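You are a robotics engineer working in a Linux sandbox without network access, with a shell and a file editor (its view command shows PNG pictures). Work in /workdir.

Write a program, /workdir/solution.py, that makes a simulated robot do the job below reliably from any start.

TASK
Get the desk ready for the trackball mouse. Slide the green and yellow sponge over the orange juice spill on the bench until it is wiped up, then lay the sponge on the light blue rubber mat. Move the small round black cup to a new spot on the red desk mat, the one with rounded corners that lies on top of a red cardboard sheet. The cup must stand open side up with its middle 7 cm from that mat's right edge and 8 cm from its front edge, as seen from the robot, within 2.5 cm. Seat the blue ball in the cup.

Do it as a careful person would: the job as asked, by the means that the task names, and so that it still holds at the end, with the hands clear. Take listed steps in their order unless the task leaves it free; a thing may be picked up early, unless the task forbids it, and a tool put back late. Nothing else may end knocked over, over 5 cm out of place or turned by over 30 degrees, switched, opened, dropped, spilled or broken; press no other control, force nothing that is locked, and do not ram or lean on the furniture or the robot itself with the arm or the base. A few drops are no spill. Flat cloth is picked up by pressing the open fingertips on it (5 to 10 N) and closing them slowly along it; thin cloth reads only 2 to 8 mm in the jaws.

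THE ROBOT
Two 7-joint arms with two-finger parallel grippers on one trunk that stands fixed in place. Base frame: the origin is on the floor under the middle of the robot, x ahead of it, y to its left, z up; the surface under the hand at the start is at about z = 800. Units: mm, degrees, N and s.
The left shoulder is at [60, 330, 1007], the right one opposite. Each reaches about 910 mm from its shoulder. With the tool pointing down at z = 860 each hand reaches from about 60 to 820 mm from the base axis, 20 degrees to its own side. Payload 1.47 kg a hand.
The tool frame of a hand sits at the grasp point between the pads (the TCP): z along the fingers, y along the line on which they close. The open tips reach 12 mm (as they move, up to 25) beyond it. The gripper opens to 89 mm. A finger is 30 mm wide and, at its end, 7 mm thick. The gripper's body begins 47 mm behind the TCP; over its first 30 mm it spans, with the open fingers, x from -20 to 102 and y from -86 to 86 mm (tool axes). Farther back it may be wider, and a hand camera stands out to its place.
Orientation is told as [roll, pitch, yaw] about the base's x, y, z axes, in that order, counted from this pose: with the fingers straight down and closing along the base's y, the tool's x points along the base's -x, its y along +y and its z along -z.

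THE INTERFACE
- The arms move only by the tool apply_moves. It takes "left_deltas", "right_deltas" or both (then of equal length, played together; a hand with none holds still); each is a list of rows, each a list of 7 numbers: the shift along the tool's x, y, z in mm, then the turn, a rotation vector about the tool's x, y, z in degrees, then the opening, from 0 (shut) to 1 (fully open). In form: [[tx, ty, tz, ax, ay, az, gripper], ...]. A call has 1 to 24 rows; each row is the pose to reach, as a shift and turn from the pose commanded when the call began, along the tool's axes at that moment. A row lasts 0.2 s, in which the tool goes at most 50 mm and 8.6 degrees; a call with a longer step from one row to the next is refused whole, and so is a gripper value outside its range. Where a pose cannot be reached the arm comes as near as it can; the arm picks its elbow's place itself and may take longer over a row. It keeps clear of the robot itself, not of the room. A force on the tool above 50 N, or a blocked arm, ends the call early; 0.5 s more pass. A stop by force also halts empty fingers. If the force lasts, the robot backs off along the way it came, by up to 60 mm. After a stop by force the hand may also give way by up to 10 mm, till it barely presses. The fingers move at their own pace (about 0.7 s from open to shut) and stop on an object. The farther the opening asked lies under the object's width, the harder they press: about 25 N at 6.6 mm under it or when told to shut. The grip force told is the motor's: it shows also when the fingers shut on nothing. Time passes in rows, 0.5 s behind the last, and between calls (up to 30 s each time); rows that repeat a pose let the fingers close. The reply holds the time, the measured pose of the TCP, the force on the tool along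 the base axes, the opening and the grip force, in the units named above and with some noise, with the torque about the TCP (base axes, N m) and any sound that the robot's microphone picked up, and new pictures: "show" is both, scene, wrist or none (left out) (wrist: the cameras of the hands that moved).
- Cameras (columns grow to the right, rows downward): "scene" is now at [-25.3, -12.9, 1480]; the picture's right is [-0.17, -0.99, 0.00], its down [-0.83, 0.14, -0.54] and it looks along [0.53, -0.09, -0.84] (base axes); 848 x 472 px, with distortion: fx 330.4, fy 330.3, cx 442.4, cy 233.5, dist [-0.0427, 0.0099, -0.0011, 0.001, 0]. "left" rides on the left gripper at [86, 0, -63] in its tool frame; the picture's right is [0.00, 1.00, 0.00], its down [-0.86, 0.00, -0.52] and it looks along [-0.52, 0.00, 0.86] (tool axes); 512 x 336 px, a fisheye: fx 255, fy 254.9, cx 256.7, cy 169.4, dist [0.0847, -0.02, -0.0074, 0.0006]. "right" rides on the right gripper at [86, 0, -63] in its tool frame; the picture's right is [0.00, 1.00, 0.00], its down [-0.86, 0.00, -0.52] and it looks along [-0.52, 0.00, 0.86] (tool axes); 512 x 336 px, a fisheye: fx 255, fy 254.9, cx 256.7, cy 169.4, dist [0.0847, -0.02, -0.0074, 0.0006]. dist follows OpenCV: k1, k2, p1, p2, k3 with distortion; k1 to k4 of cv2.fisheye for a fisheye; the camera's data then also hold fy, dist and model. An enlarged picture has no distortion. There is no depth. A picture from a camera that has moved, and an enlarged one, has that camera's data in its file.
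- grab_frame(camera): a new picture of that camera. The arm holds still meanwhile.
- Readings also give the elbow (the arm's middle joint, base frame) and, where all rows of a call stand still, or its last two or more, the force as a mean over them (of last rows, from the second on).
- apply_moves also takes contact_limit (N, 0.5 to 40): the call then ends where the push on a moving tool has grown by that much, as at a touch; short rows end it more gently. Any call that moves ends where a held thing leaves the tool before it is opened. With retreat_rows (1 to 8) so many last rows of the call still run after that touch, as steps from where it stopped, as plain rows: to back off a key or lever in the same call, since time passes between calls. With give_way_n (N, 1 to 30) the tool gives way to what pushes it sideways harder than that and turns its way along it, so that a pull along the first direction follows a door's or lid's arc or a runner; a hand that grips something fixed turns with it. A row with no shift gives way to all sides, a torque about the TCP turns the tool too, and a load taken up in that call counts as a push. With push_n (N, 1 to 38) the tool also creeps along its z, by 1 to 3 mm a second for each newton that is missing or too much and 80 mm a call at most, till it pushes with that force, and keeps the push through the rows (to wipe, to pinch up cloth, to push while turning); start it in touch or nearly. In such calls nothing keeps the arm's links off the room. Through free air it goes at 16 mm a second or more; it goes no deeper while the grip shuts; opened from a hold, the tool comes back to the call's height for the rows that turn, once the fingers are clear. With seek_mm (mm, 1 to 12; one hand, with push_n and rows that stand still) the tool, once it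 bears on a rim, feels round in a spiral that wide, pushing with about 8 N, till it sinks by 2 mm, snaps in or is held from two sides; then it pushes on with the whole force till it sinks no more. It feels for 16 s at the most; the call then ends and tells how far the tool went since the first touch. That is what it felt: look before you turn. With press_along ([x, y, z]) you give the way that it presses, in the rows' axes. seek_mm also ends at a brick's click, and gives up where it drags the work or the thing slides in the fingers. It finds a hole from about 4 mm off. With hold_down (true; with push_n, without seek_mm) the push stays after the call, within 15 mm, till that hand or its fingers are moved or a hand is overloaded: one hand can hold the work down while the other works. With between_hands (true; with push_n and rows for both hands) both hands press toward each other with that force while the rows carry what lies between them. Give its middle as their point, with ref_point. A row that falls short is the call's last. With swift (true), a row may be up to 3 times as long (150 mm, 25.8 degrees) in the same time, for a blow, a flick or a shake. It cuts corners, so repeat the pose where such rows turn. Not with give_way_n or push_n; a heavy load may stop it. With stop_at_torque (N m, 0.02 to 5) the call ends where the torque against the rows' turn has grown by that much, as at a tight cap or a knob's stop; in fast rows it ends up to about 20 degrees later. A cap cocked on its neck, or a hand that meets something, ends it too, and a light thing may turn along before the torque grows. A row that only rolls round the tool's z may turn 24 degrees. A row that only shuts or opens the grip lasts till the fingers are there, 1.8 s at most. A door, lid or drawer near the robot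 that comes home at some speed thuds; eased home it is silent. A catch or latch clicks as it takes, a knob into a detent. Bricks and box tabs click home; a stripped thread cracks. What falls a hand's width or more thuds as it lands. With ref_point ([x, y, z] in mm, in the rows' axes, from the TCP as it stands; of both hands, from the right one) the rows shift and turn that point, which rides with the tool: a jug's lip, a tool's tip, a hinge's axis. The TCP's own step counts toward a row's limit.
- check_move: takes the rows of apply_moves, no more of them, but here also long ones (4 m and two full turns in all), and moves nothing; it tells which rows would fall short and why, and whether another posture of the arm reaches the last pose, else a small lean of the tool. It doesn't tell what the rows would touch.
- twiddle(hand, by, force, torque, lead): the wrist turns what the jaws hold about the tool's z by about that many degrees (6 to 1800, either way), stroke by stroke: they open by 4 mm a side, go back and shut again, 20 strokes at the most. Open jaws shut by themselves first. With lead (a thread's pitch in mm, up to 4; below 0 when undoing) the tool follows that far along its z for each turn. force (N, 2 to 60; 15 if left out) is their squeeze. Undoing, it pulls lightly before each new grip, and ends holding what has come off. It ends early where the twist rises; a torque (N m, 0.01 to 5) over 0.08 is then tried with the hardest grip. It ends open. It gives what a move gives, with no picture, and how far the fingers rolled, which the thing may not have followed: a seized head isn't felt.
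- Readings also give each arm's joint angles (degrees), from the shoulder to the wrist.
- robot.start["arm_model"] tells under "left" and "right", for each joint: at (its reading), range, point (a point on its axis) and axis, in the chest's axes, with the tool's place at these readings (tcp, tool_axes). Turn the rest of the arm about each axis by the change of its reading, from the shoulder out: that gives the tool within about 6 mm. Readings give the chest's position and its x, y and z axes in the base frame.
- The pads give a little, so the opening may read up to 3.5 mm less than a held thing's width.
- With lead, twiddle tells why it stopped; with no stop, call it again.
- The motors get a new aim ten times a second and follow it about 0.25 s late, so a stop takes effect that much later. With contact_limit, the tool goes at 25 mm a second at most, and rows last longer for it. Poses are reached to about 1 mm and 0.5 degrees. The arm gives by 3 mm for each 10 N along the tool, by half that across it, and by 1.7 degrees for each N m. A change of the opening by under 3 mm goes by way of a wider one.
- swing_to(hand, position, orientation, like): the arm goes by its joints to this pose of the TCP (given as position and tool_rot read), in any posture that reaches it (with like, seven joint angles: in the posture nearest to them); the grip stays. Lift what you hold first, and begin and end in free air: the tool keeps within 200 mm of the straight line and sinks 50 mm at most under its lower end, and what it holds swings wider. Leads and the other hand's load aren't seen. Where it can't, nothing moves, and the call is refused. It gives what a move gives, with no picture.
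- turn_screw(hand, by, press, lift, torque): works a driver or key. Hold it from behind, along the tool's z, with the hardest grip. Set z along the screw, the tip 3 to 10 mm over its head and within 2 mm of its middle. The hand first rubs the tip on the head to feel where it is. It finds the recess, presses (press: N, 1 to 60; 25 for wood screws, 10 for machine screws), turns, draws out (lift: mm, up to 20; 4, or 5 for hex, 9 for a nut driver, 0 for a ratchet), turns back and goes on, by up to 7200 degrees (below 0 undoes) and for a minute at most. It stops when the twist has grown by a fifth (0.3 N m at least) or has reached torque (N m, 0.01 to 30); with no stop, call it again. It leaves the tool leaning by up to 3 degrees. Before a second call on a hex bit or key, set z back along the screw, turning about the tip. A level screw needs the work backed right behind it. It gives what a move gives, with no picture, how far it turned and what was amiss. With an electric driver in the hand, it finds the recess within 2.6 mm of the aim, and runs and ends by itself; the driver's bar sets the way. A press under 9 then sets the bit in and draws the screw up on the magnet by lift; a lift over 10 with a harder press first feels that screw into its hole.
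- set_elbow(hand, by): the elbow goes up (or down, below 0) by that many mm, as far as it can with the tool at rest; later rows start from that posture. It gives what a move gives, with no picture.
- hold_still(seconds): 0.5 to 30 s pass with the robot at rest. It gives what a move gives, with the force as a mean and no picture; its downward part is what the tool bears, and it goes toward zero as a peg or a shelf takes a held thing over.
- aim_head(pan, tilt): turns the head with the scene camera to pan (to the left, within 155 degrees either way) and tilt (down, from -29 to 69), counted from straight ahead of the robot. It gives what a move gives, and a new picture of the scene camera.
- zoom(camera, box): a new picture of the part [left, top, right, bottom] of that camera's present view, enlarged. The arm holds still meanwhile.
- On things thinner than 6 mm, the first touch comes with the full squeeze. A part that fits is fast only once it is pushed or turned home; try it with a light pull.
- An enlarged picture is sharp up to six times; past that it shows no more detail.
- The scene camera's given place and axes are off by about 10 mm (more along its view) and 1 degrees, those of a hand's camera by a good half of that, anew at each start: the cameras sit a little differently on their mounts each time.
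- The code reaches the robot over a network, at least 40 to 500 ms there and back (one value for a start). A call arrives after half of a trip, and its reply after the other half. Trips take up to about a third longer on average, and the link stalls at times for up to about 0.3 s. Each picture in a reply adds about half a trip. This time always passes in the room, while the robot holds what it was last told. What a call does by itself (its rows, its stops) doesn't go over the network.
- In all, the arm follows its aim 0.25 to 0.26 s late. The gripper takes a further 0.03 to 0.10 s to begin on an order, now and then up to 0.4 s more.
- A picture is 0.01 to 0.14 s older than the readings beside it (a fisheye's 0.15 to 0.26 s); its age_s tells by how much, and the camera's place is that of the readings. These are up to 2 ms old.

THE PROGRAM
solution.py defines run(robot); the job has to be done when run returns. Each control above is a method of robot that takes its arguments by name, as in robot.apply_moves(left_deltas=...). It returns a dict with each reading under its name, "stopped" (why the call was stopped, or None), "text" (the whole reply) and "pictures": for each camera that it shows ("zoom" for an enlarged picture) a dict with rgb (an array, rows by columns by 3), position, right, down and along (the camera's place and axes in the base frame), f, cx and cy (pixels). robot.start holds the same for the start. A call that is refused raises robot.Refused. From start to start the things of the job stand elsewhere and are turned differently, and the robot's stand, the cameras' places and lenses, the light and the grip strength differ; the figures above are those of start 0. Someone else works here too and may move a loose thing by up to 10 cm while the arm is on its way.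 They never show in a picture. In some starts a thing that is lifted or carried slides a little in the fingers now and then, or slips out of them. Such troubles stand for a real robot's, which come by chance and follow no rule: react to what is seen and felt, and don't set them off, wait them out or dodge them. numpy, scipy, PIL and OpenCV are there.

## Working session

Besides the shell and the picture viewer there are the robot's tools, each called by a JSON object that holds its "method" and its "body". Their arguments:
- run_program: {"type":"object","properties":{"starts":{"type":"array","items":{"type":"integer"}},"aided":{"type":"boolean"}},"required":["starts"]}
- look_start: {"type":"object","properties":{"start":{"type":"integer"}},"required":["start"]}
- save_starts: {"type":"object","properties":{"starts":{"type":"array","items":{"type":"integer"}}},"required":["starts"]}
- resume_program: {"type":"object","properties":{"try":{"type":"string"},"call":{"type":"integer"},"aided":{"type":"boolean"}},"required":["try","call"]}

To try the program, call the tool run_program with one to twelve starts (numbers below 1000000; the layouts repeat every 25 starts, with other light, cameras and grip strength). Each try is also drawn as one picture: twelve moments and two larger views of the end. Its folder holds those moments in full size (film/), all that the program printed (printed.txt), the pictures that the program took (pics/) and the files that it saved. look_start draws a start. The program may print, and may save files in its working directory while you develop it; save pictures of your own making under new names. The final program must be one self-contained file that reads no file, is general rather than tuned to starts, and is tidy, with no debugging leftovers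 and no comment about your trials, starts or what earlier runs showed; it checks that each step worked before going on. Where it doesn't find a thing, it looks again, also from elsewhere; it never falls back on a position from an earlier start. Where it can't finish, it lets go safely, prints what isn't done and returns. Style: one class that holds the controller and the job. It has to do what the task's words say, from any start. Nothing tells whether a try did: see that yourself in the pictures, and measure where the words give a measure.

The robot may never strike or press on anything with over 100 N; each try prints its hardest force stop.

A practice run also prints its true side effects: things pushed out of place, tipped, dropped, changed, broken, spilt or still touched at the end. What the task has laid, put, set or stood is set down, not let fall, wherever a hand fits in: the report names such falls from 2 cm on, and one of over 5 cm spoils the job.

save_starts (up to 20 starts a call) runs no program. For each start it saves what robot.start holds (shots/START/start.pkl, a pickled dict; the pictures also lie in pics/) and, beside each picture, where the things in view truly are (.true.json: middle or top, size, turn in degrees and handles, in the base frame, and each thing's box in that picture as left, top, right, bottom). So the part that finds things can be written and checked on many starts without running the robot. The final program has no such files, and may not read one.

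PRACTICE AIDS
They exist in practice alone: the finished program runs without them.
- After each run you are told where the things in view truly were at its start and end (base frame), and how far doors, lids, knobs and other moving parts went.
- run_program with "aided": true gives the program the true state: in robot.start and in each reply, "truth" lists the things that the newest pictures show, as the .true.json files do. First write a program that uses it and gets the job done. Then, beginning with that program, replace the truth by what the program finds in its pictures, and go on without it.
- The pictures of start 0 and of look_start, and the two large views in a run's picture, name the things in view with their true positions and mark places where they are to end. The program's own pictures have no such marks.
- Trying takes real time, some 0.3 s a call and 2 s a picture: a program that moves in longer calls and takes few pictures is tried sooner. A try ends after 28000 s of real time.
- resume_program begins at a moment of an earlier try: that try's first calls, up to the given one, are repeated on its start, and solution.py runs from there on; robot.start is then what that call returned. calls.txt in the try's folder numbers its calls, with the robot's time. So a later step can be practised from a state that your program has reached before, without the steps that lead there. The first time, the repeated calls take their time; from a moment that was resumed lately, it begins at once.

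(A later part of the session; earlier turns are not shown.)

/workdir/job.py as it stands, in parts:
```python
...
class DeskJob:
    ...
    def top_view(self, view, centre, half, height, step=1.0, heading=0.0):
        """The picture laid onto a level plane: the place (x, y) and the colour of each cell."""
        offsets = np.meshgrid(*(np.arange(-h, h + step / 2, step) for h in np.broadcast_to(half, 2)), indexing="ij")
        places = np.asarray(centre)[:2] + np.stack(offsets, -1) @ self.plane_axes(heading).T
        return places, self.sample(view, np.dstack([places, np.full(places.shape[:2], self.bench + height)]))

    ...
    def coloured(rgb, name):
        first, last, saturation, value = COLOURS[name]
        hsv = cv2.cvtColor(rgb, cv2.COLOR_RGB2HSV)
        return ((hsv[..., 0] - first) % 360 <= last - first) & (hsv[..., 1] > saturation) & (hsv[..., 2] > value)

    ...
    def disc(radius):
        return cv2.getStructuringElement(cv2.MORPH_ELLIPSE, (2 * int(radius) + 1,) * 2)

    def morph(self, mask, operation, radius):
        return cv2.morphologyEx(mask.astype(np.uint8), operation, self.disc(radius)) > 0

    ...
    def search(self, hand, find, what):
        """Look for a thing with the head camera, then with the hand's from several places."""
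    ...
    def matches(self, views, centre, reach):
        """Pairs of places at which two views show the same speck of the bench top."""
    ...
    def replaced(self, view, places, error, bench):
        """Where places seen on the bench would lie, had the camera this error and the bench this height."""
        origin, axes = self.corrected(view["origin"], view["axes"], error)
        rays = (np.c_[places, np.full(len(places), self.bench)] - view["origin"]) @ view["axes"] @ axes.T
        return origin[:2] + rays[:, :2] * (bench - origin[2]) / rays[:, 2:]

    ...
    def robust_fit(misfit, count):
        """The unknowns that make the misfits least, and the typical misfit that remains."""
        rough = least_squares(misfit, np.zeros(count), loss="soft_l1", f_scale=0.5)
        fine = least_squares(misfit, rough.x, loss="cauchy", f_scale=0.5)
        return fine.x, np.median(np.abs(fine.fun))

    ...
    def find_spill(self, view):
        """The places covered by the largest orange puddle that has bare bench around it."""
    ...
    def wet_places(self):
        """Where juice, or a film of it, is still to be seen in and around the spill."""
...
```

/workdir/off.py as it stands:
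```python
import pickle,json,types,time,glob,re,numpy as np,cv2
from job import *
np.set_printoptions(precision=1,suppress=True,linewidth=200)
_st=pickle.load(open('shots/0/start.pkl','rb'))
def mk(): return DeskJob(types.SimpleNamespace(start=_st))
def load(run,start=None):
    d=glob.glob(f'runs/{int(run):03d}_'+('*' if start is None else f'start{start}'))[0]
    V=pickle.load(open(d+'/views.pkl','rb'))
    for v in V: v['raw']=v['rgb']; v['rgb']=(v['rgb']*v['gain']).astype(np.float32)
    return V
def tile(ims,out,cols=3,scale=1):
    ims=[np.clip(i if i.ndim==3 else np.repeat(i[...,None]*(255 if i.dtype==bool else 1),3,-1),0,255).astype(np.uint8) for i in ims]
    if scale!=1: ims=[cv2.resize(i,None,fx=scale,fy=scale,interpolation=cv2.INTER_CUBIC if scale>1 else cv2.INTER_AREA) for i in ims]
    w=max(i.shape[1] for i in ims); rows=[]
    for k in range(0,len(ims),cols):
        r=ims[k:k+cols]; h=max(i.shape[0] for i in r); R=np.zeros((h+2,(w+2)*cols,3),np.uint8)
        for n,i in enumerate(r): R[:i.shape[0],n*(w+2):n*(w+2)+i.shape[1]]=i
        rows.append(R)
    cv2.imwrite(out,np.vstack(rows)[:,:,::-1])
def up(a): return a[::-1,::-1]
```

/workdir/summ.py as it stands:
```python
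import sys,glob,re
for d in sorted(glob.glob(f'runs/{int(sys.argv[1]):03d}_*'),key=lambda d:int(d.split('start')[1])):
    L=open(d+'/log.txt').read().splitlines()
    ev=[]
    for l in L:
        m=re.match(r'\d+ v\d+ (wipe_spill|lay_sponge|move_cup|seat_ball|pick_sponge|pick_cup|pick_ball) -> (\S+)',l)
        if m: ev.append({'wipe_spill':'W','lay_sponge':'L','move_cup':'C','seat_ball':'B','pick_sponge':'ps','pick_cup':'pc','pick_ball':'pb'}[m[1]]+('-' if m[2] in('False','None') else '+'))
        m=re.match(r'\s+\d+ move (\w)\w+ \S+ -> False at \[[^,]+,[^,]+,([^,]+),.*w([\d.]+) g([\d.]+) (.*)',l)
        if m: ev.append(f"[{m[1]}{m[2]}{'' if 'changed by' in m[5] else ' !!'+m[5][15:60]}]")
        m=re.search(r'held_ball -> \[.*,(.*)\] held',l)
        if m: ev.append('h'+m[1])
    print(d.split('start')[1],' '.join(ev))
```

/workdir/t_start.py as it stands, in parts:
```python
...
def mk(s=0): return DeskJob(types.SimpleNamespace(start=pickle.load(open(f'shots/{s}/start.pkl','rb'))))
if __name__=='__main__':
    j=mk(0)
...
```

View /workdir/start0/pics/000_scene.png

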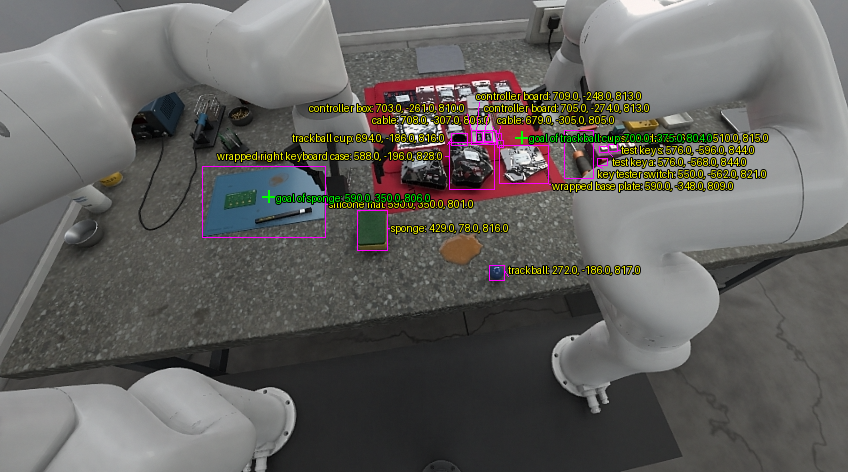

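```bash
cd /workdir && ls runs/009_start6610 && cat runs/009_start6610/log.txt | cut -c1-260
```

```text
calls.txt
film
film.png
log.txt
pics
printed.txt
solution.py
views.pkl
37 v8 calibrate -> None heights=(800.15,798.15)
37 v9 find_spill -> arr(1498, 2) 
37 v10 find_blue_mat -> ([590.6,400.8],304.18,206.41,90.90) 
37 v11 find_sponge -> ([260.,193.],180.00) 
37 v12 wet_places -> arr(7750, 2) 
37 v13 find_sponge -> ([260.,193.],180.00) 
   41 grip left 89.00 -> None at [250.1,560.1,1050.1,50.,0.1] F[1.1, 0.1, -0.4] w88.9 g0.0 
44 v14 find_sponge -> ([259.5,193.2],180.00) 
   48 move left [259.5,193.2,830.,0.,0.] -> True at [260.3,192.9,830.4,0.,0.2] F[0.2, -0.4, -0.2] w88.9 g0.0 
   50 grip left 44.00 -> None at [260.3,192.1,832.,0.1,0.3] F[1.4, 0.8, 4.1] w44.9 g8.5 
52 v14 pick_sponge -> True 
56 v15 wet_places -> arr(7763, 2) 
56 v16 find_ball -> [234.5,-280.1,817.] 
56 v16 plan_strokes -> (-53.93,arr(11, 2)) 
   68 move left [290.3,-80.,826.,-53.9,-0.1] -> False at [290.5,-80.9,835.3,-53.9,0.] F[0.2, 0.3, 1.0] w45.6 g7.4 stopped in row 9 (left hand): the force on the tool changed by as much as was asked; the commanded pose now li
   88 move left [289.9,-80.7,835.3,-53.9,0.] -> True at [293.6,-76.9,829.4,-53.7,0.] F[2.7, 2.0, 6.8] w46.1 g8.6 
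88 v16 wipe_spill -> False 
96 v17 wet_places -> [] 
96 v17 wipe_spill -> True 
98 v18 find_blue_mat -> ([590.4,400.9],303.96,206.64,90.91) 
98 v19 free_spot -> ([602.2,305.3],0.91) room=26.00
put_down v20
   107 move left [602.7,304.5,820.,0.8,-0.1] -> False at [603.3,304.9,837.8,0.8,-0.1] F[-0.8, -0.4, 0.8] w45.6 g8.2 stopped in row 10 (left hand): the force on the tool changed by as much as was asked; the commanded pose now l
   109 grip left 75.60 -> None at [603.1,305.1,837.4,0.8,-0.1] F[-0.3, 0.3, 0.2] w75.5 g0.0 
111 v20 lay_sponge -> False 
113 v21 find_sponge -> ([604.,307.],180.00) 
113 v22 find_blue_mat -> ([590.4,400.8],304.28,206.35,90.82) 
113 v22 lay_sponge -> True 
113 v23 find_red_mat -> ([614.5,-392.],0.00) seam=(88.81,16.75)
118 v24 find_red_mat -> ([615.1,-395.],0.83) seam=(52.70,0.35)
120 v25 find_cup -> [693.9,-135.1] fits=((0.65,[693.9,-135.1]),(0.65,[693.9,-135.1]),(0.65,[693.9,-135.1]))
121 v26 find_cup -> [693.9,-134.1] fits=((0.75,[693.9,-134.1]),(0.75,[693.9,-134.1]),(0.75,[693.9,-134.1]))
121 v26 roomy_heading -> -0.83 
   123 grip right 56.00 -> None at [671.,-141.5,946.1,17.6,23.8] F[-0.2, 0.6, 0.1] w56.1 g0.0 
126 v27 find_cup -> [694.4,-134.6] fits=((0.72,[694.4,-134.6]),(0.21,[659.4,-70.6]),(0.19,[671.4,-197.1]))
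   129 move right [693.9,-134.1,839.9,-0.8,0.] -> True at [694.9,-133.1,840.,-0.9,0.3] F[0.4, -1.1, 0.1] w56.1 g0.0 
   130 grip right 50.00 -> None at [694.9,-133.5,839.9,-0.9,0.3] F[-0.2, -0.4, 0.6] w50.1 g0.0 
   131 move right [693.9,-134.1,831.2,-0.8,0.] -> True at [693.5,-134.3,830.8,-0.9,-0.2] F[-0.7, 0.1, 0.2] w50.1 g0.1 
   132 grip right 35.00 -> None at [693.5,-134.1,831.2,-0.9,-0.2] F[-1.1, -0.3, 0.1] w44.4 g27.8 
132 v27 pick_cup -> True 
put_down v28
   140 move right [694.,-324.5,820.,-0.9,-0.2] -> False at [694.6,-324.,831.3,-0.8,-0.2] F[-0.4, 0.4, 0.3] w44.4 g27.2 stopped in row 9 (right hand): the force on the tool changed by as much as was asked; the commanded pose now l
   142 grip right 56.40 -> None at [694.6,-324.,831.3,-0.9,-0.2] F[-0.2, -0.4, -0.3] w56.5 g0.0 
144 v28 move_cup -> False 
146 v29 find_cup -> [695.6,-322.8] fits=((0.88,[695.6,-322.8]),(0.88,[695.6,-322.8]),(0.88,[695.6,-322.8]))
146 v29 find_cup -> [695.6,-322.8] fits=((0.88,[695.6,-322.8]),(0.88,[695.6,-322.8]),(0.88,[695.6,-322.8]))
146 v29 move_cup -> True 
147 v30 find_cup -> [695.2,-323.1] fits=((0.87,[695.2,-323.1]),(0.87,[695.2,-323.1]),(0.87,[695.2,-323.1]))
147 v30 find_cup -> [695.2,-323.1] fits=((0.87,[695.2,-323.1]),(0.87,[695.2,-323.1]),(0.87,[695.2,-323.1]))
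147 v30 move_cup -> True 
147 v31 find_ball -> None 
150 v32 find_ball -> [234.4,-280.,817.] 
154 v34 find_ball -> [235.2,-279.9,817.] 
154 v34 find_ball -> [233.2,-280.1,817.] 
157 v36 find_ball -> [234.5,-280.1,817.] 
157 v36 find_ball -> [233.,-279.9,817.] 
160 v38 find_ball -> [235.7,-279.9,817.] 
160 v38 find_ball -> [234.4,-280.1,817.] 
164 v40 find_ball -> [234.3,-280.,817.] 
164 v40 find_ball -> [232.9,-280.1,817.] 
167 v42 find_ball -> [234.9,-279.8,817.] 
167 v42 find_ball -> [233.1,-280.1,817.] 
167 v42 locate_ball -> (None,None) triangle=([229.1,-281.6,809.7],[229.,-281.3,809.7])
167 v42 pick_ball -> None 
167 v42 seat_ball -> False 
170 v43 find_cup -> [695.2,-323.1] fits=((0.89,[695.2,-323.1]),(0.89,[695.2,-323.1]),(0.49,[626.7,-179.1]))
170 v43 find_cup -> [695.2,-323.1] fits=((0.89,[695.2,-323.1]),(0.89,[695.2,-323.1]),(0.89,[695.2,-323.1]))
170 v43 move_cup -> True 
170 v44 find_ball -> None 
173 v45 find_ball -> [234.3,-280.,817.] 
177 v47 find_ball -> [234.6,-279.6,817.] 
177 v47 find_ball -> [234.,-280.4,817.] 
177 v47 locate_ball -> ([234.,-280.4,817.],view) triangle=([232.6,-280.2,814.6],[232.8,-280.7,814.6])
177 v47 roomy_heading -> 0.93 
   179 grip right 56.00 -> None at [248.1,-275.8,928.,15.8,6.1] F[0.3, 0.2, 0.9] w56.3 g0.1 
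181 v48 find_ball -> [234.9,-279.8,817.] 
   185 move right [237.7,-280.3,834.5,0.9,-12.] -> True at [237.5,-280.2,834.2,0.9,-12.3] F[-0.5, -0.6, 0.1] w56.3 g0.1 
   187 grip right 25.00 -> None at [237.5,-280.2,834.2,0.9,-12.3] F[-0.1, 0.3, 0.1] w33.9 g28.0 
187 v48 pick_ball -> [234.,-280.4,817.] 
187 v49 held_ball -> [0.2,0.,18.5] held=[-3.3,-1.2,21.8]
197 v50 find_cup -> [695.7,-321.1] fits=((0.97,[695.7,-321.1]),(0.27,[630.7,-313.6]),(0.26,[658.7,-329.6]))
197 v50 held_ball -> [0.2,0.,17.5] held=[-5.1,-1.8,22.5]
   201 move right [695.8,-321.,853.3,0.6,-0.1] -> True at [695.6,-321.2,853.6,0.5,-0.1] F[0.1, 0.4, -0.3] w33.9 g27.5 
   203 grip right 45.90 -> None at [695.6,-321.2,853.9,0.5,-0.1] F[0.4, 0.5, -1.1] w45.8 g0.1 
205 v52 seat_ball -> False 
207 v53 find_cup -> [695.1,-322.2] fits=((0.92,[695.1,-322.2]),(0.50,[626.1,-179.2]),(0.30,[612.1,-390.7]))
207 v53 find_cup -> [695.1,-322.2] fits=((0.92,[695.1,-322.2]))
207 v53 move_cup -> True 
207 v54 find_ball -> [695.9,-323.1,826.] 
207 v54 seat_ball -> True 
207 v55 find_sponge -> ([604.,307.],180.00) 
207 v56 wet_places -> [] 
207 v56 wipe_spill -> True 
207 v57 find_sponge -> ([604.,307.],180.00) 
207 v58 find_blue_mat -> ([590.4,400.7],304.48,206.35,90.81) 
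207 v58 lay_sponge -> True 
210 v59 find_cup -> [695.,-322.3] fits=((0.94,[695.,-322.3]),(0.49,[626.,-179.3]),(0.37,[621.,-334.8]))
210 v59 find_cup -> [695.,-322.3] fits=((0.94,[695.,-322.3]))
210 v59 move_cup -> True 
211 v60 find_cup -> [695.4,-322.4] fits=((0.93,[695.4,-322.4]),(0.93,[695.4,-322.4]),(0.49,[626.4,-179.4]))
211 v60 find_cup -> [695.4,-322.4] fits=((0.93,[695.4,-322.4]))
211 v60 move_cup -> True 
211 v61 find_ball -> [696.3,-322.7,826.] 
211 v61 seat_ball -> True 
{'scene': '[10.2,8.5,3.,0.5,0.5,0.6]', 'left': '[-4.3,6.7,-3.,-0.4,-0.1,0.1]', 'right': '[-0.,-1.,-4.3,-0.6,0.9,-0.3]'}
```

```bash
cd /workdir && cat > moved.py <<'EOF'
import sys,glob,re,numpy as np
for run in sys.argv[1:]:
  for d in sorted(glob.glob(f'runs/{int(run):03d}_*'),key=lambda d:int(d.split('start')[1])):
    L=open(d+'/log.txt').read().splitlines()
    sp=[];ba=[];cu=[];st={'s':0,'b':0,'c':0}
    for l in L:
        if 'pick_sponge -> True' in l: st['s']=1
        if 'pick_cup -> True' in l: st['c']=1
        if 'pick_ball -> [' in l: st['b']=1
        m=re.search(r'find_sponge -> \(\[([^\]]*)\]',l)
        if m and not st['s']: sp.append([float(x) for x in m[1].split(',')])
        m=re.search(r'find_ball -> \[([^\]]*)\]',l)
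        if m and not st['b']: ba.append([float(x) for x in m[1].split(',')][:2])
        m=re.search(r'find_cup -> \[([^\]]*)\]',l)
        if m and not st['c']: cu.append([float(x) for x in m[1].split(',')][:2])
    print(d.split('/')[1],[round(float(np.ptp(np.array(a),axis=0).max()),1) if a else None for a in (sp,ba,cu)])
EOF
python3 moved.py 7 8 9; python3 summ.py 9; cat runs/009_start6610/printed.txt; cat runs/009_start6610/calls.txt | head -20
```

```text
1031 ps+ [l833.6] W- W+ [l836.6] L- L+ pc+ [r832.3] C- C+ C+ pb+ h16.6 h15.2 B- C+ B+ W+ L+ C+ C+ B+
2207 ps+ [l834.8] W- W+ [l837.8] L- L+ pc+ [r832.] C- C+ C+ pb+ h14.9 h15.2 B- C+ B+ W+ L+ C+ C+ B+
3313 ps+ [l834.6] W- W+ [l837.3] L- L+ pc+ [r832.1] C- C+ C+ pb+ h16.1 h12.3 B- C+ B+ W+ L+ C+ C+ B+
4419 ps+ [l832.9] W- W+ [l835.4] L- L+ pc+ [r832.] C- C+ C+ pb+ h14.8 h14.7 B- C+ B+ W+ L+ C+ C+ B+
5502 ps+ [l831.3] W- W+ [l834.1] L- L+ pc+ [r831.3] C- C+ C+ pb+ h18.5 h18.7 B- C+ B+ W+ L+ C+ C+ B+
6610 ps+ [l835.3] W- W+ [l837.8] L- L+ pc+ [r831.3] C- C+ C+ pb- B- C+ pb+ h18.5 h17.5 B- C+ B+ W+ L+ C+ C+ B+
7721 ps+ [l831.2] W- W+ [l833.8] L- L+ pc+ [r830.9] C- C+ C+ pb+ h16.1 h6.4 B- C+ B+ W+ L+ C+ C+ B+
8803 ps+ [l832.4] W- W+ [l835.7] L- L+ pc+ [r830.7] C- C+ C+ pb+ h19.3 h19.7 B- C+ B+ W+ L+ C+ C+ B+
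9916 ps+ [l832.4] W- W+ [l834.7] L- L+ pc+ [r829.9] C- C+ C+ pb+ h15. h18.9 B- C+ B+ W+ L+ C+ C+ B+
10023 ps+ [l836.7] W- W+ [l840.3] L- L+ pc+ [r831.8] C- C+ C+ pb+ h14.4 h13.7 B- C+ B+ W+ L+ C+ C+ B+
11105 ps+ [l834.4] W- W+ [l837.1] L- L+ pc+ [r831.2] C- C+ C+ pb+ h16.3 h16.3 B- C+ B+ W+ L+ C+ C+ B+
12211 ps+ [l836.8] W- W+ [l839.7] L- L+ pc+ [r833.2] C- C+ C+ pb+ h14.4 h15.4 B- C+ B+ W+ L+ C+ C+ B+
All done.
1 3.5 s swing_to
2 7.0 s swing_to
3 8.3 s aim_head
4 11.5 s apply_moves
5 11.6 s grab_frame
6 14.4 s apply_moves
7 14.5 s grab_frame
8 17.3 s apply_moves
9 17.4 s grab_frame
10 20.1 s apply_moves
11 20.3 s grab_frame
12 23.0 s swing_to
13 26.0 s apply_moves
14 26.2 s grab_frame
15 28.9 s apply_moves
16 29.1 s grab_frame
17 31.8 s apply_moves
18 32.0 s grab_frame
19 34.8 s apply_moves
20 34.9 s grab_frameTraceback (most recent call last):
  File "/workdir/moved.py", line 4, in <module>
    L=open(d+'/log.txt').read().splitlines()
      ~~~~^^^^^^^^^^^^^^
FileNotFoundError: [Errno 2] No such file or directory: 'runs/007_start1/log.txt'
```

```bash
cd /workdir && ls runs/007_start1 runs/008_start13; python3 moved.py 8 9; for d in runs/007_*; do echo $d $(grep -c . $d/printed.txt); done | head -3
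```

```text
runs/007_start1:
calls.txt
film
film.png
pics
printed.txt
solution.py
views.pkl

runs/008_start13:
calls.txt
film
film.png
log.txt
pics
printed.txt
solution.py
views.pkl
008_start13 [1.9, 1.7, 0.5]
008_start14 [0.8, 1.9, 1.0]
008_start15 [0.9, 0.8, 1.5]
008_start16 [0.9, 2.3, 1.0]
008_start17 [1.3, 0.7, 1.0]
008_start18 [1.5, 0.9, 1.5]
008_start19 [2.9, 2.3, 2.0]
008_start20 [0.6, 1.2, 1.5]
008_start21 [1.1, 0.8, 2.0]
008_start22 [1.5, 1.0, 1.0]
008_start23 [1.3, 1.7, 1.5]
008_start24 [1.1, 1.5, 1.5]
009_start1031 [1.1, 0.5, 1.0]
009_start2207 [0.6, 1.2, 1.0]
009_start3313 [1.5, 1.6, 0.5]
009_start4419 [0.8, 1.6, 2.5]
009_start5502 [2.3, 1.8, 3.0]
009_start6610 [0.5, 2.8, 1.0]
009_start7721 [0.8, 1.0, 1.5]
009_start8803 [2.0, 1.4, 1.0]
009_start9916 [1.1, 6.3, 3.5]
009_start10023 [2.0, 0.8, 1.5]
009_start11105 [0.7, 1.5, 2.5]
009_start12211 [1.7, 1.1, 0.5]
runs/007_start1 86
runs/007_start10 88
runs/007_start11 86
```

```bash
cd /workdir && ls shots/13 shots/13/pics && python3 - <<'EOF'
import json,glob,re,numpy as np
for s in range(1,25):
    T={}
    for f in glob.glob(f'shots/{s}/**/*.true.json',recursive=True):
        j=json.load(open(f))
        for t in (j if isinstance(j,list) else j.get('things',[])):
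            T[t['name']]=t
    d=glob.glob(f'runs/00[78]_start{s}')[0]
    try: L=open(d+'/log.txt').read()
    except: L=open(d+'/printed.txt').read()
    out=[]
    for n,pat in (('sponge',r'find_sponge -> \(\[([^\]]*)\]'),('trackball',r'find_ball -> \[([^\]]*)\]'),('trackball cup',r'find_cup -> \[([^\]]*)\]')):
        m=re.search(pat,L); p=np.array([float(x) for x in m[1].replace(' ',',').split(',') if x][:2])
        t=T.get(n)
        out.append(None if t is None else np.round(p-np.array((t.get('middle') or t.get('top'))[:2]),1).tolist())
    print(s,out)
EOF
```

```text
shots/13:
pics
start.pkl

shots/13/pics:
000_left.json
000_left.png
000_left.true.json
000_right.json
000_right.png
000_right.true.json
000_scene.json
000_scene.png
000_scene.true.jsonTraceback (most recent call last):
  File "<stdin>", line 15, in <module>
TypeError: 'NoneType' object is not subscriptable
```

```bash
cd /workdir && head -c 900 shots/13/pics/000_scene.true.json; echo; head -20 runs/007_start1/printed.txt | cut -c1-200
```

```text
{"time_s": 0.0, "things": [{"name": "sponge", "centre": [417.0, 49.0, 816.0], "corners": [[462.0, 79.0, 829.0], [406.0, 102.0, 817.0], [372.0, 19.0, 803.0], [428.0, -4.0, 817.0]], "top_z": 832.0, "box": [461, 173, 507, 215]}, {"name": "silicone mat", "centre": [590.0, 400.0, 801.0], "size": [300.0, 200.0, 3.0], "yaw": -89.0, "tilt": 0, "foot_top_z": [800.0, 803.0], "box": [315, 88, 437, 158]}, {"name": "trackball cup", "centre": [694.0, -136.0, 816.0], "size": [44.0, 44.0, 22.0], "yaw": -90.0, "tilt": 0, "foot_top_z": [805.0, 827.0], "box": [562, 122, 580, 136]}, {"name": "red desk mat", "top": [825.0, -150.0, 805.0], "size": [470.0, 400.0], "yaw": -90.0}, {"name": "trackball", "centre": [398.0, -323.0, 817.0], "size": [34.0, 34.0, 34.0], "yaw": -80.0,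 "tilt": 0, "foot_top_z": [800.0, 834.0], "box": [630, 232, 647, 247]}, {"name": "wrapped right keyboard case", "centre": [588.0, -147.0, 
43 v8 calibrate -> None heights=(799.62,799.16)
43 v9 find_spill -> arr(1493, 2) 
43 v10 find_blue_mat -> ([580.,368.1],303.74,205.41,85.49) 
43 v11 find_sponge -> ([422.3,135.1],108.43) 
43 v12 wet_places -> arr(7788, 2) 
43 v13 find_sponge -> ([422.4,134.8],108.43) 
   49 grip left 89.00 -> None at [250.2,560.3,1050.2,49.8,-0.1] F[-0.4, 0.4, -0.6] w88.6 g0.1 
53 v14 find_sponge -> ([422.6,134.2],108.03) 
   58 move left [422.6,134.2,830.,-71.6,0.] -> True at [423.8,136.3,831.7,-71.4,0.3] F[-0.2, -0.9, 0.4] w88.6 g0.1 
   60 grip left 44.00 -> None at [424.9,136.1,834.,-71.4,0.5] F[0.5, 0.4, 4.8] w46.5 g8.1 
62 v14 pick_sponge -> True 
66 v15 wet_places -> arr(7787, 2) 
66 v16 find_ball -> [325.2,-282.4,817.] 
66 v16 plan_strokes -> (-57.08,arr(11, 2)) 
   80 move left [290.5,-126.4,826.,-57.,0.] -> False at [290.,-126.1,837.2,-57.,0.] F[0.0, 1.0, 1.3] w45.9 g7.2 stopped in row 9 (left hand): the force on the tool changed by as much as was asked; the
   101 move left [289.6,-127.4,837.2,-57.1,0.] -> True at [295.1,-124.8,831.2,-56.9,-0.3] F[1.9, 2.4, 6.6] w46.3 g8.0 
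101 v16 wipe_spill -> False 
109 v17 wet_places -> [] 
109 v17 wipe_spill -> True 
111 v18 find_blue_mat -> ([580.,368.2],303.75,205.10,85.45) 
```

```bash
cd /workdir && python3 - <<'EOF'
import json,glob,re,numpy as np
for s in range(1,25):
    T={}
    for f in glob.glob(f'shots/{s}/**/*.true.json',recursive=True):
        j=json.load(open(f))
        for t in j['things']: T[t['name']]=t
    d=glob.glob(f'runs/00[78]_start{s}')[0]
    try: L=open(d+'/log.txt').read()
    except: L=open(d+'/printed.txt').read()
    out=[]
    for n,pat in (('sponge',r'find_sponge -> \(\[([^\]]*)\]'),('trackball',r'find_ball -> \[([^\]]*)\]'),('trackball cup',r'find_cup -> \[([^\]]*)\]')):
        m=re.search(pat,L); p=np.array([float(x) for x in m[1].replace(' ',',').split(',') if x][:2])
        t=T.get(n)
        out.append(None if t is None else np.round(p-np.array(t['centre'][:2]),1).tolist())
    print(s,out)
EOF
```

```text
Traceback (most recent call last):
  File "<stdin>", line 14, in <module>
KeyError: 'centre'
```

```bash
cd /workdir && python3 - <<'EOF'
import json,glob,re,numpy as np
for s in range(1,25):
    T={}
    for f in glob.glob(f'shots/{s}/**/*.true.json',recursive=True):
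        j=json.load(open(f))
        for t in j['things']:
            if 'centre' in t: T[t['name']]=t
    d=glob.glob(f'runs/00[78]_start{s}')[0]
    try: L=open(d+'/log.txt').read()
    except: L=open(d+'/printed.txt').read()
    out=[]
    for n,pat in (('sponge',r'find_sponge -> \(\[([^\]]*)\]'),('trackball',r'find_ball -> \[([^\]]*)\]'),('trackball cup',r'find_cup -> \[([^\]]*)\]')):
        m=re.search(pat,L); p=np.array([float(x) for x in m[1].replace(' ',',').split(',') if x][:2])
        t=T.get(n)
        out.append(None if t is None else np.round(p-np.array(t['centre'][:2]),1).tolist())
    print(s,out, T['sponge']['centre'] if 'sponge' in T else None, T['trackball']['centre'] if 'trackball' in T else None)
EOF
```

```text
1 [[-0.7, 1.1], [1.2, 0.6], [-1.1, 0.9]] [423.0, 134.0, 816.0] [324.0, -283.0, 817.0]
2 [[0.3, 1.2], [0.5, 0.0], [-2.3, 1.3]] [331.0, 236.0, 816.0] [256.0, -216.0, 817.0]
3 [[1.3, 0.7], [1.1, 1.6], [-0.3, 0.9]] [303.0, 20.0, 816.0] [236.0, -257.0, 817.0]
4 [[-0.2, 1.2], [-0.8, 0.7], [-1.0, -0.2]] [392.0, 214.0, 816.0] [251.0, -343.0, 817.0]
5 [[0.5, 0.5], [-0.9, 0.4], [-1.4, 0.1]] [379.0, 124.0, 816.0] [236.0, -206.0, 817.0]
6 [[0.0, 0.0], [0.0, 0.9], [-1.5, 0.9]] [432.0, 197.0, 816.0] [438.0, -437.0, 817.0]
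7 [[0.9, 1.2], [1.4, -1.6], [-1.3, 2.0]] [356.0, 78.0, 816.0] [446.0, -302.0, 817.0]
8 [[1.5, 0.2], [1.9, 0.6], [1.8, -1.7]] [264.0, 102.0, 816.0] [308.0, -218.0, 817.0]
9 [[1.2, -0.4], [1.7, -1.0], [-0.3, 0.4]] [418.0, 207.0, 816.0] [373.0, -383.0, 817.0]
10 [[3.0, 2.0], [0.7, 2.6], [-0.2, -0.2]] [259.0, 193.0, 816.0] [233.0, -281.0, 817.0]
11 [[0.4, 1.6], [-0.4, -0.7], [-0.9, 1.1]] [315.0, 130.0, 816.0] [502.0, -368.0, 817.0]
12 [[-0.2, 1.0], [1.4, 0.3], [-1.6, 1.5]] [432.0, 85.0, 816.0] [334.0, -342.0, 817.0]
13 [[0.7, 2.3], [1.4, 2.0], [0.7, 1.4]] [417.0, 49.0, 816.0] [398.0, -323.0, 817.0]
14 [[-0.7, 0.3], [-0.6, 0.9], [-1.7, 0.6]] [293.0, 155.0, 816.0] [403.0, -339.0, 817.0]
15 [[-0.3, 0.5], [0.4, 1.1], [-1.8, 1.7]] [340.0, 175.0, 816.0] [375.0, -310.0, 817.0]
16 [[0.0, 1.0], [-0.7, 2.0], [-0.3, 1.3]] [424.0, 2.0, 816.0] [438.0, -447.0, 817.0]
17 [[0.8, 1.2], [0.7, -0.2], [-1.1, -0.4]] [332.0, 207.0, 816.0] [263.0, -303.0, 817.0]
18 [[1.1, 1.4], [1.1, 0.7], [0.5, 1.7]] [319.0, 150.0, 816.0] [271.0, -261.0, 817.0]
19 [[1.0, 1.0], [2.4, 2.1], [-1.4, 1.5]] [398.0, -11.0, 816.0] [469.0, -351.0, 817.0]
20 [[0.8, 1.1], [0.9, 2.2], [-1.3, 1.0]] [352.0, 85.0, 816.0] [333.0, -293.0, 817.0]
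21 [[0.1, 1.7], [1.1, 0.0], [-0.8, 1.0]] [389.0, 245.0, 816.0] [347.0, -171.0, 817.0]
22 [[0.0, 0.9], [0.7, 1.6], [-0.7, 2.2]] [292.0, 203.0, 816.0] [426.0, -276.0, 817.0]
23 [[-0.8, 1.3], [-1.0, 0.0], [-1.3, 0.6]] [274.0, -24.0, 816.0] [323.0, -421.0, 817.0]
24 [[0.2, 0.6], [0.7, 1.7], [-0.3, 2.4]] [353.0, 257.0, 816.0] [314.0, -339.0, 817.0]
```

```bash
cd /workdir && for d in runs/008_* runs/009_*; do echo $(basename $d) $(grep -E "grip left 44|move left" $d/log.txt | sed -E 's/.* at \[[^,]+,[^,]+,([^,]+),.*F\[([^]]*)\] w([0-9.]+) g([0-9.]+).*/z\1 w\3 g\4 |/' | tr '\n' ' ') $(grep -o "heights=.*" $d/log.txt); done
```

```text
008_start13 z830.8 w89.2 g0.1 | z833.4 w45.7 g8.3 | z835.8 w45.3 g7.5 | z830.4 w45.5 g8.3 | z838.9 w45.1 g7.4 | heights=(800.41,798.24)
008_start14 z831.9 w88.9 g0.0 | z834.2 w46.1 g8.4 | z836.3 w46.0 g8.0 | z831.1 w46.0 g8.4 | z840.2 w45.9 g7.0 | heights=(800.29,798.80)
008_start15 z828.2 w88.9 g0.1 | z830.3 w47.5 g7.7 | z832. w47.0 g7.3 | z826.9 w47.3 g8.2 | z834. w46.7 g7.4 | heights=(800.45,798.76)
008_start16 z829.2 w88.8 g0.0 | z831.3 w46.8 g8.6 | z833.3 w46.3 g7.4 | z828. w46.7 g8.6 | z835.5 w47.0 g7.3 | heights=(799.31,799.10)
008_start17 z831. w88.6 g0.0 | z833.1 w46.9 g8.4 | z835.5 w46.8 g7.4 | z830.4 w46.8 g8.1 | z838.5 w46.9 g7.0 | heights=(800.37,798.28)
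008_start18 z829.7 w88.6 g0.1 | z831.7 w46.1 g8.3 | z833.5 w45.7 g8.0 | z828.5 w46.1 g7.9 | z836.6 w45.7 g7.5 | heights=(799.67,798.90)
008_start19 z829. w88.9 g0.0 | z831.1 w46.1 g7.8 | z832.6 w45.9 g7.4 | z828. w46.3 g8.6 | z835.3 w46.0 g8.0 | heights=(800.67,798.51)
008_start20 z830.4 w88.9 g0.3 | z833. w46.0 g8.3 | z835.5 w45.8 g7.3 | z829.9 w45.9 g8.6 | z838.1 w45.6 g7.8 | heights=(799.72,798.41)
008_start21 z829.7 w89.1 g0.1 | z831.5 w47.3 g8.3 | z833.6 w47.2 g7.8 | z828.4 w47.3 g7.7 | z835.8 w47.3 g7.2 | heights=(799.49,798.21)
008_start22 z829.2 w88.6 g0.0 | z831.2 w46.5 g8.4 | z833.4 w46.5 g7.4 | z828.2 w46.8 g9.0 | z835.8 w46.3 g8.0 | heights=(800.48,798.82)
008_start23 z829.6 w88.7 g0.1 | z831.7 w46.8 g8.8 | z834. w46.0 g7.4 | z828.8 w46.2 g8.4 | z836.1 w46.0 g7.4 | heights=(800.06,798.65)
008_start24 z829.8 w88.9 g0.1 | z831.9 w46.3 g8.4 | z834.4 w46.1 g7.6 | z828.8 w46.3 g8.7 | z836.8 w46.0 g7.8 | heights=(799.95,798.84)
009_start10023 z832.2 w88.8 g0.1 | z834.1 w45.1 g8.9 | z836.7 w46.4 g7.1 | z831.4 w46.6 g8.2 | z840.3 w46.2 g7.5 | heights=(800.53,798.89)
009_start1031 z829.3 w88.8 g0.1 | z832.2 w46.5 g8.4 | z833.6 w46.2 g7.7 | z829. w46.2 g8.3 | z836.6 w46.5 g7.8 | heights=(800.37,799.20)
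009_start11105 z829.1 w89.2 g0.1 | z831.4 w46.0 g8.9 | z834.4 w45.6 g7.1 | z829.5 w45.9 g7.7 | z837.1 w45.8 g7.1 | heights=(799.15,798.78)
009_start12211 z831.3 w89.0 g0.1 | z833.6 w45.1 g8.8 | z836.8 w50.8 g7.4 | z831.5 w45.3 g8.4 | z839.7 w45.7 g7.7 | heights=(800.49,797.76)
009_start2207 z830.4 w88.6 g0.1 | z832.4 w45.2 g9.2 | z834.8 w50.7 g6.8 | z829.5 w45.9 g8.5 | z837.8 w45.5 g7.8 | heights=(799.87,798.63)
009_start3313 z829.9 w88.7 g0.1 | z832.4 w45.9 g8.0 | z834.6 w45.6 g7.4 | z829.3 w46.2 g8.5 | z837.3 w45.6 g7.7 | heights=(799.94,798.72)
009_start4419 z829.2 w88.9 g0.1 | z831.5 w48.0 g7.7 | z832.9 w47.5 g7.5 | z827.9 w47.8 g8.2 | z835.4 w47.8 g7.2 | heights=(799.64,798.29)
009_start5502 z827.5 w88.8 g0.1 | z829.6 w45.2 g8.9 | z831.3 w45.7 g7.8 | z826.7 w46.0 g8.9 | z834.1 w46.0 g8.0 | heights=(799.10,798.90)
009_start6610 z830.4 w88.9 g0.0 | z832. w44.9 g8.5 | z835.3 w45.6 g7.4 | z829.4 w46.1 g8.6 | z837.8 w45.6 g8.2 | heights=(800.15,798.15)
009_start7721 z827.7 w89.0 g0.0 | z829.4 w46.4 g8.7 | z831.2 w46.0 g8.1 | z826.2 w46.3 g8.0 | z833.8 w46.2 g7.8 | heights=(800.12,800.00)
009_start8803 z828.9 w88.7 g0.1 | z830.7 w46.1 g7.7 | z832.4 w44.9 g8.0 | z828.1 w45.3 g8.3 | z835.7 w45.6 g6.8 | heights=(799.80,798.93)
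009_start9916 z828.7 w88.8 g0.0 | z830.7 w45.6 g8.9 | z832.4 w45.6 g7.8 | z827.6 w45.4 g8.6 | z834.7 w45.4 g8.4 | heights=(800.65,798.82)
```

```bash
cd /workdir && cat > calcheck.py <<'EOF'
from off import *
import sys,itertools
from concurrent.futures import ProcessPoolExecutor
def one(d):
    V=pickle.load(open(d+'/views.pkl','rb'))
    for v in V: v['rgb']=(v['rgb']*v['gain']).astype(np.float32)
    j=mk(); out=[]
    for k,c in ((0,(390,190)),(4,(390,-190))):
        views=V[k:k+4]; c=np.array(c)
        pairs=[(p,j.matches(p,c,24)) for p in itertools.combinations(views,2)]
        def misfit(u):
            gaps=[j.replaced(a,p[:,0],u[:6],800+u[6])-j.replaced(b,p[:,1],u[:6],800+u[6]) for (a,b),p in pairs]
            return np.r_[np.concatenate(gaps).ravel(),u/[5,5,5,.7,.7,.7,2]]
        u,l=j.robust_fit(misfit,7)
        out.append(f"{[len(p) for _,p in pairs]} {l:.2f} mean{views[0]['rgb'].mean():.0f}")
    return d.split('/')[1],out
if __name__=='__main__':
    ds=[d for r in sys.argv[1:] for d in sorted(glob.glob(f'runs/{int(r):03d}_*'))]
    with ProcessPoolExecutor(4) as ex:
        for r in ex.map(one,ds): print(*r)
EOF
nproc; time python3 calcheck.py 7 8 9
```

```text
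2
007_start1 ['[139, 43, 137, 44, 129, 37] 0.07 mean83', '[129, 77, 132, 72, 127, 76] 0.13 mean90']
007_start10 ['[191, 138, 188, 138, 195, 138] 0.15 mean95', '[179, 102, 185, 96, 179, 103] 0.12 mean96']
007_start11 ['[173, 121, 169, 120, 167, 121] 0.14 mean71', '[202, 118, 205, 116, 203, 119] 0.11 mean81']
007_start12 ['[173, 80, 173, 79, 169, 78] 0.17 mean74', '[191, 106, 190, 106, 190, 105] 0.09 mean80']
007_start2 ['[149, 120, 149, 120, 146, 120] 0.13 mean72', '[195, 108, 195, 110, 199, 110] 0.10 mean75']
007_start3 ['[213, 132, 213, 131, 212, 132] 0.13 mean60', '[146, 81, 155, 77, 143, 78] 0.08 mean80']
007_start4 ['[125, 80, 129, 76, 115, 73] 0.10 mean82', '[190, 110, 191, 110, 190, 110] 0.07 mean91']
007_start5 ['[151, 84, 150, 79, 142, 80] 0.09 mean84', '[148, 86, 147, 86, 146, 86] 0.19 mean86']
007_start6 ['[142, 62, 141, 54, 126, 50] 0.25 mean93', '[203, 119, 188, 115, 185, 118] 0.10 mean84']
007_start7 ['[186, 113, 186, 115, 186, 113] 0.15 mean80', '[168, 84, 166, 85, 164, 79] 0.12 mean66']
007_start8 ['[188, 130, 187, 126, 185, 129] 0.10 mean74', '[165, 98, 164, 94, 162, 93] 0.10 mean77']
007_start9 ['[129, 62, 140, 53, 126, 58] 0.17 mean88', '[194, 109, 188, 105, 188, 102] 0.07 mean100']
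008_start13 ['[198, 110, 197, 110, 197, 109] 0.10 mean79', '[178, 108, 189, 94, 175, 105] 0.20 mean82']
008_start14 ['[170, 126, 169, 125, 168, 125] 0.14 mean94', '[186, 104, 174, 104, 174, 93] 0.09 mean88']
008_start15 ['[139, 100, 132, 100, 130, 99] 0.13 mean78', '[186, 109, 185, 109, 186, 109] 0.10 mean69']
008_start16 ['[211, 142, 225, 142, 211, 142] 0.16 mean97', '[179, 94, 172, 94, 171, 91] 0.17 mean77']
008_start17 ['[144, 108, 138, 108, 134, 107] 0.08 mean85', '[176, 99, 178, 96, 174, 101] 0.05 mean90']
008_start18 ['[156, 120, 143, 120, 143, 114] 0.06 mean94', '[136, 77, 141, 72, 135, 74] 0.10 mean95']
008_start19 ['[225, 144, 225, 144, 225, 144] 0.25 mean74', '[165, 92, 143, 80, 137, 88] 0.17 mean81']
008_start20 ['[171, 108, 166, 107, 165, 104] 0.09 mean92', '[179, 105, 158, 105, 158, 90] 0.18 mean89']
008_start21 ['[145, 97, 143, 97, 139, 90] 0.11 mean80', '[164, 101, 166, 99, 159, 101] 0.17 mean96']
008_start22 ['[169, 128, 166, 129, 165, 128] 0.06 mean66', '[175, 90, 167, 90, 169, 87] 0.06 mean66']
008_start23 ['[216, 133, 214, 133, 214, 133] 0.07 mean72', '[165, 88, 160, 90, 162, 86] 0.11 mean79']
008_start24 ['[147, 117, 151, 112, 145, 114] 0.12 mean95', '[208, 124, 208, 124, 210, 124] 0.12 mean85']
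009_start10023 ['[217, 137, 217, 137, 217, 138] 0.07 mean90', '[153, 88, 160, 81, 152, 87] 0.07 mean91']
009_start1031 ['[142, 62, 141, 54, 126, 50] 0.11 mean67', '[201, 113, 202, 111, 200, 112] 0.09 mean74']
009_start11105 ['[143, 74, 141, 74, 138, 72] 0.08 mean69', '[127, 71, 123, 73, 125, 77] 0.11 mean71']
009_start12211 ['[170, 118, 164, 117, 165, 116] 0.15 mean62', '[199, 120, 192, 114, 186, 120] 0.22 mean80']
009_start2207 ['[184, 108, 180, 112, 180, 106] 0.14 mean95', '[170, 81, 168, 84, 168, 79] 0.11 mean77']
009_start3313 ['[209, 118, 201, 118, 201, 112] 0.17 mean83', '[180, 109, 192, 95, 175, 105] 0.12 mean84']
009_start4419 ['[225, 147, 225, 147, 225, 147] 0.09 mean75', '[178, 90, 163, 89, 162, 89] 0.12 mean69']
009_start5502 ['[148, 120, 147, 118, 142, 116] 0.17 mean87', '[195, 110, 195, 110, 195, 110] 0.19 mean80']
009_start6610 ['[185, 136, 182, 136, 177, 131] 0.15 mean90', '[176, 103, 188, 90, 175, 102] 0.13 mean95']
009_start7721 ['[141, 96, 148, 94, 140, 92] 0.10 mean81', '[151, 87, 155, 84, 150, 86] 0.11 mean90']
009_start8803 ['[217, 143, 223, 140, 218, 143] 0.18 mean74', '[148, 76, 141, 75, 142, 70] 0.18 mean81']
009_start9916 ['[225, 144, 225, 144, 225, 144] 0.30 mean76', '[177, 94, 177, 89, 173, 90] 0.16 mean100']
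real	0m23.964s
user	0m43.692s
sys	0m1.815s
```

```bash
cd /workdir && cat > wetcheck.py <<'EOF'
from off import *
import sys
for r in sys.argv[1:]:
  for d in sorted(glob.glob(f'runs/{int(r):03d}_*')):
    try: L=open(d+'/log.txt').read()
    except: L=open(d+'/printed.txt').read()
    V=pickle.load(open(d+'/views.pkl','rb'))
    for v in V: v['rgb']=(v['rgb']*v['gain']).astype(np.float32)
    j=mk(); j.spill=j.find_spill(V[int(re.search(r'v(\d+) find_spill',L)[1])])
    out=[]
    for m in re.finditer(r'v(\d+) wet_places -> \[\]',L):
        v=V[int(m[1])]; j.picture=lambda *a: v
        j.wet_places()
        centre=j.spill.mean(0); half=np.abs(j.spill-centre).max()+60
        places,rgb=j.top_view(v,centre,half,0)
        others=j.coloured(rgb,'red')|j.coloured(rgb,'blue')|j.coloured(rgb,'green')
        bare=~j.morph(j.morph(others,cv2.MORPH_OPEN,2),cv2.MORPH_DILATE,14)&(rgb.min(-1)>0)&(norm(places-centre,axis=-1)<half)
        o=cv2.morphologyEx(j.tint.astype(np.float32),cv2.MORPH_OPEN,j.disc(5))
        k=np.unravel_index(np.where(bare,o,-1).argmax(),o.shape)
        out.append(f"{o[k]:.4f}@{(places[k]-centre).round()} or{int((j.coloured(rgb,'orange')&bare).sum())}")
    print(d.split('/')[1],*out)
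EOF
python3 wetcheck.py 7 8 9
```

```text
007_start1 0.0115@[ 50. -43.] or0 0.0128@[ 50. -43.] or0
007_start10 0.0127@[ 13. -25.] or0 0.0111@[-65. -16.] or0
007_start11 0.0127@[ 12. -27.] or0 0.0109@[ 50. -45.] or0
007_start12 0.0119@[ 48. -44.] or0 0.0134@[ 49. -43.] or0
007_start2 0.0128@[ 49. -44.] or0 0.0125@[ 50. -43.] or0
007_start3 0.0111@[ 13. -26.] or0 0.0124@[ 50. -43.] or0
007_start4 0.0111@[-111.    9.] or0 0.0114@[ 50. -44.] or0
007_start5 0.0123@[ 50. -45.] or0 0.0127@[ 50. -44.] or0
007_start6 0.0114@[ 50. -43.] or0 0.0111@[ 49. -44.] or0
007_start7 0.0125@[ 13. -26.] or0 0.0123@[ 50. -44.] or0
007_start8 0.0124@[ 13. -26.] or0 0.0128@[ 49. -44.] or0
007_start9 0.0119@[ 14. -25.] or0 0.0121@[ -32. -106.] or0
008_start13 0.0121@[ 16. -25.] or0 0.0114@[ 51. -47.] or0
008_start14 0.0118@[ 50. -44.] or0 0.0122@[ 49. -44.] or0
008_start15 0.0111@[ 49. -44.] or0 0.0128@[ 49. -44.] or0
008_start16 0.0113@[ 52. -47.] or0 0.0120@[ 52. -47.] or0
008_start17 0.0117@[ 48. -44.] or0 0.0116@[ 48. -43.] or0
008_start18 0.0113@[ 13. -27.] or0 0.0119@[ 51. -44.] or0
008_start19 0.0108@[ 52. -46.] or0 0.0113@[ 53. -47.] or0
008_start20 0.0116@[ 12. -26.] or0 0.0107@[-65. -16.] or0
008_start21 0.0106@[ 14. -31.] or0 0.0105@[ 51. -47.] or0
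008_start22 0.0122@[ 50. -43.] or0 0.0128@[ 49. -44.] or0
008_start23 0.0115@[ 15. -30.] or0 0.0113@[ 51. -47.] or0
008_start24 0.0124@[ 13. -26.] or0 0.0110@[-109.   10.] or0
009_start10023 0.0121@[ 15. -30.] or0 0.0108@[-63. -19.] or0
009_start1031 0.0127@[ 13. -26.] or0 0.0121@[ 50. -44.] or0
009_start11105 0.0131@[ 14. -23.] or0 0.0119@[-65. -15.] or0
009_start12211 0.0120@[ 12. -27.] or0 0.0107@[-110.    6.] or0
009_start2207 0.0112@[ 13. -26.] or0 0.0112@[ 50. -43.] or0
009_start3313 0.0138@[ 51. -48.] or0 0.0136@[ 51. -48.] or0
009_start4419 0.0119@[ 16. -28.] or0 0.0103@[ 53. -46.] or0
009_start5502 0.0115@[ 13. -25.] or0 0.0107@[-66. -15.] or0
009_start6610 0.0121@[ 13. -26.] or0 0.0108@[ 50. -43.] or0
009_start7721 0.0123@[ 14. -31.] or0 0.0113@[-64. -19.] or0
009_start8803 0.0127@[ 13. -26.] or0 0.0120@[ 49. -43.] or0
009_start9916 0.0107@[ 16. -29.] or0 0.0107@[-62. -19.] or0
```

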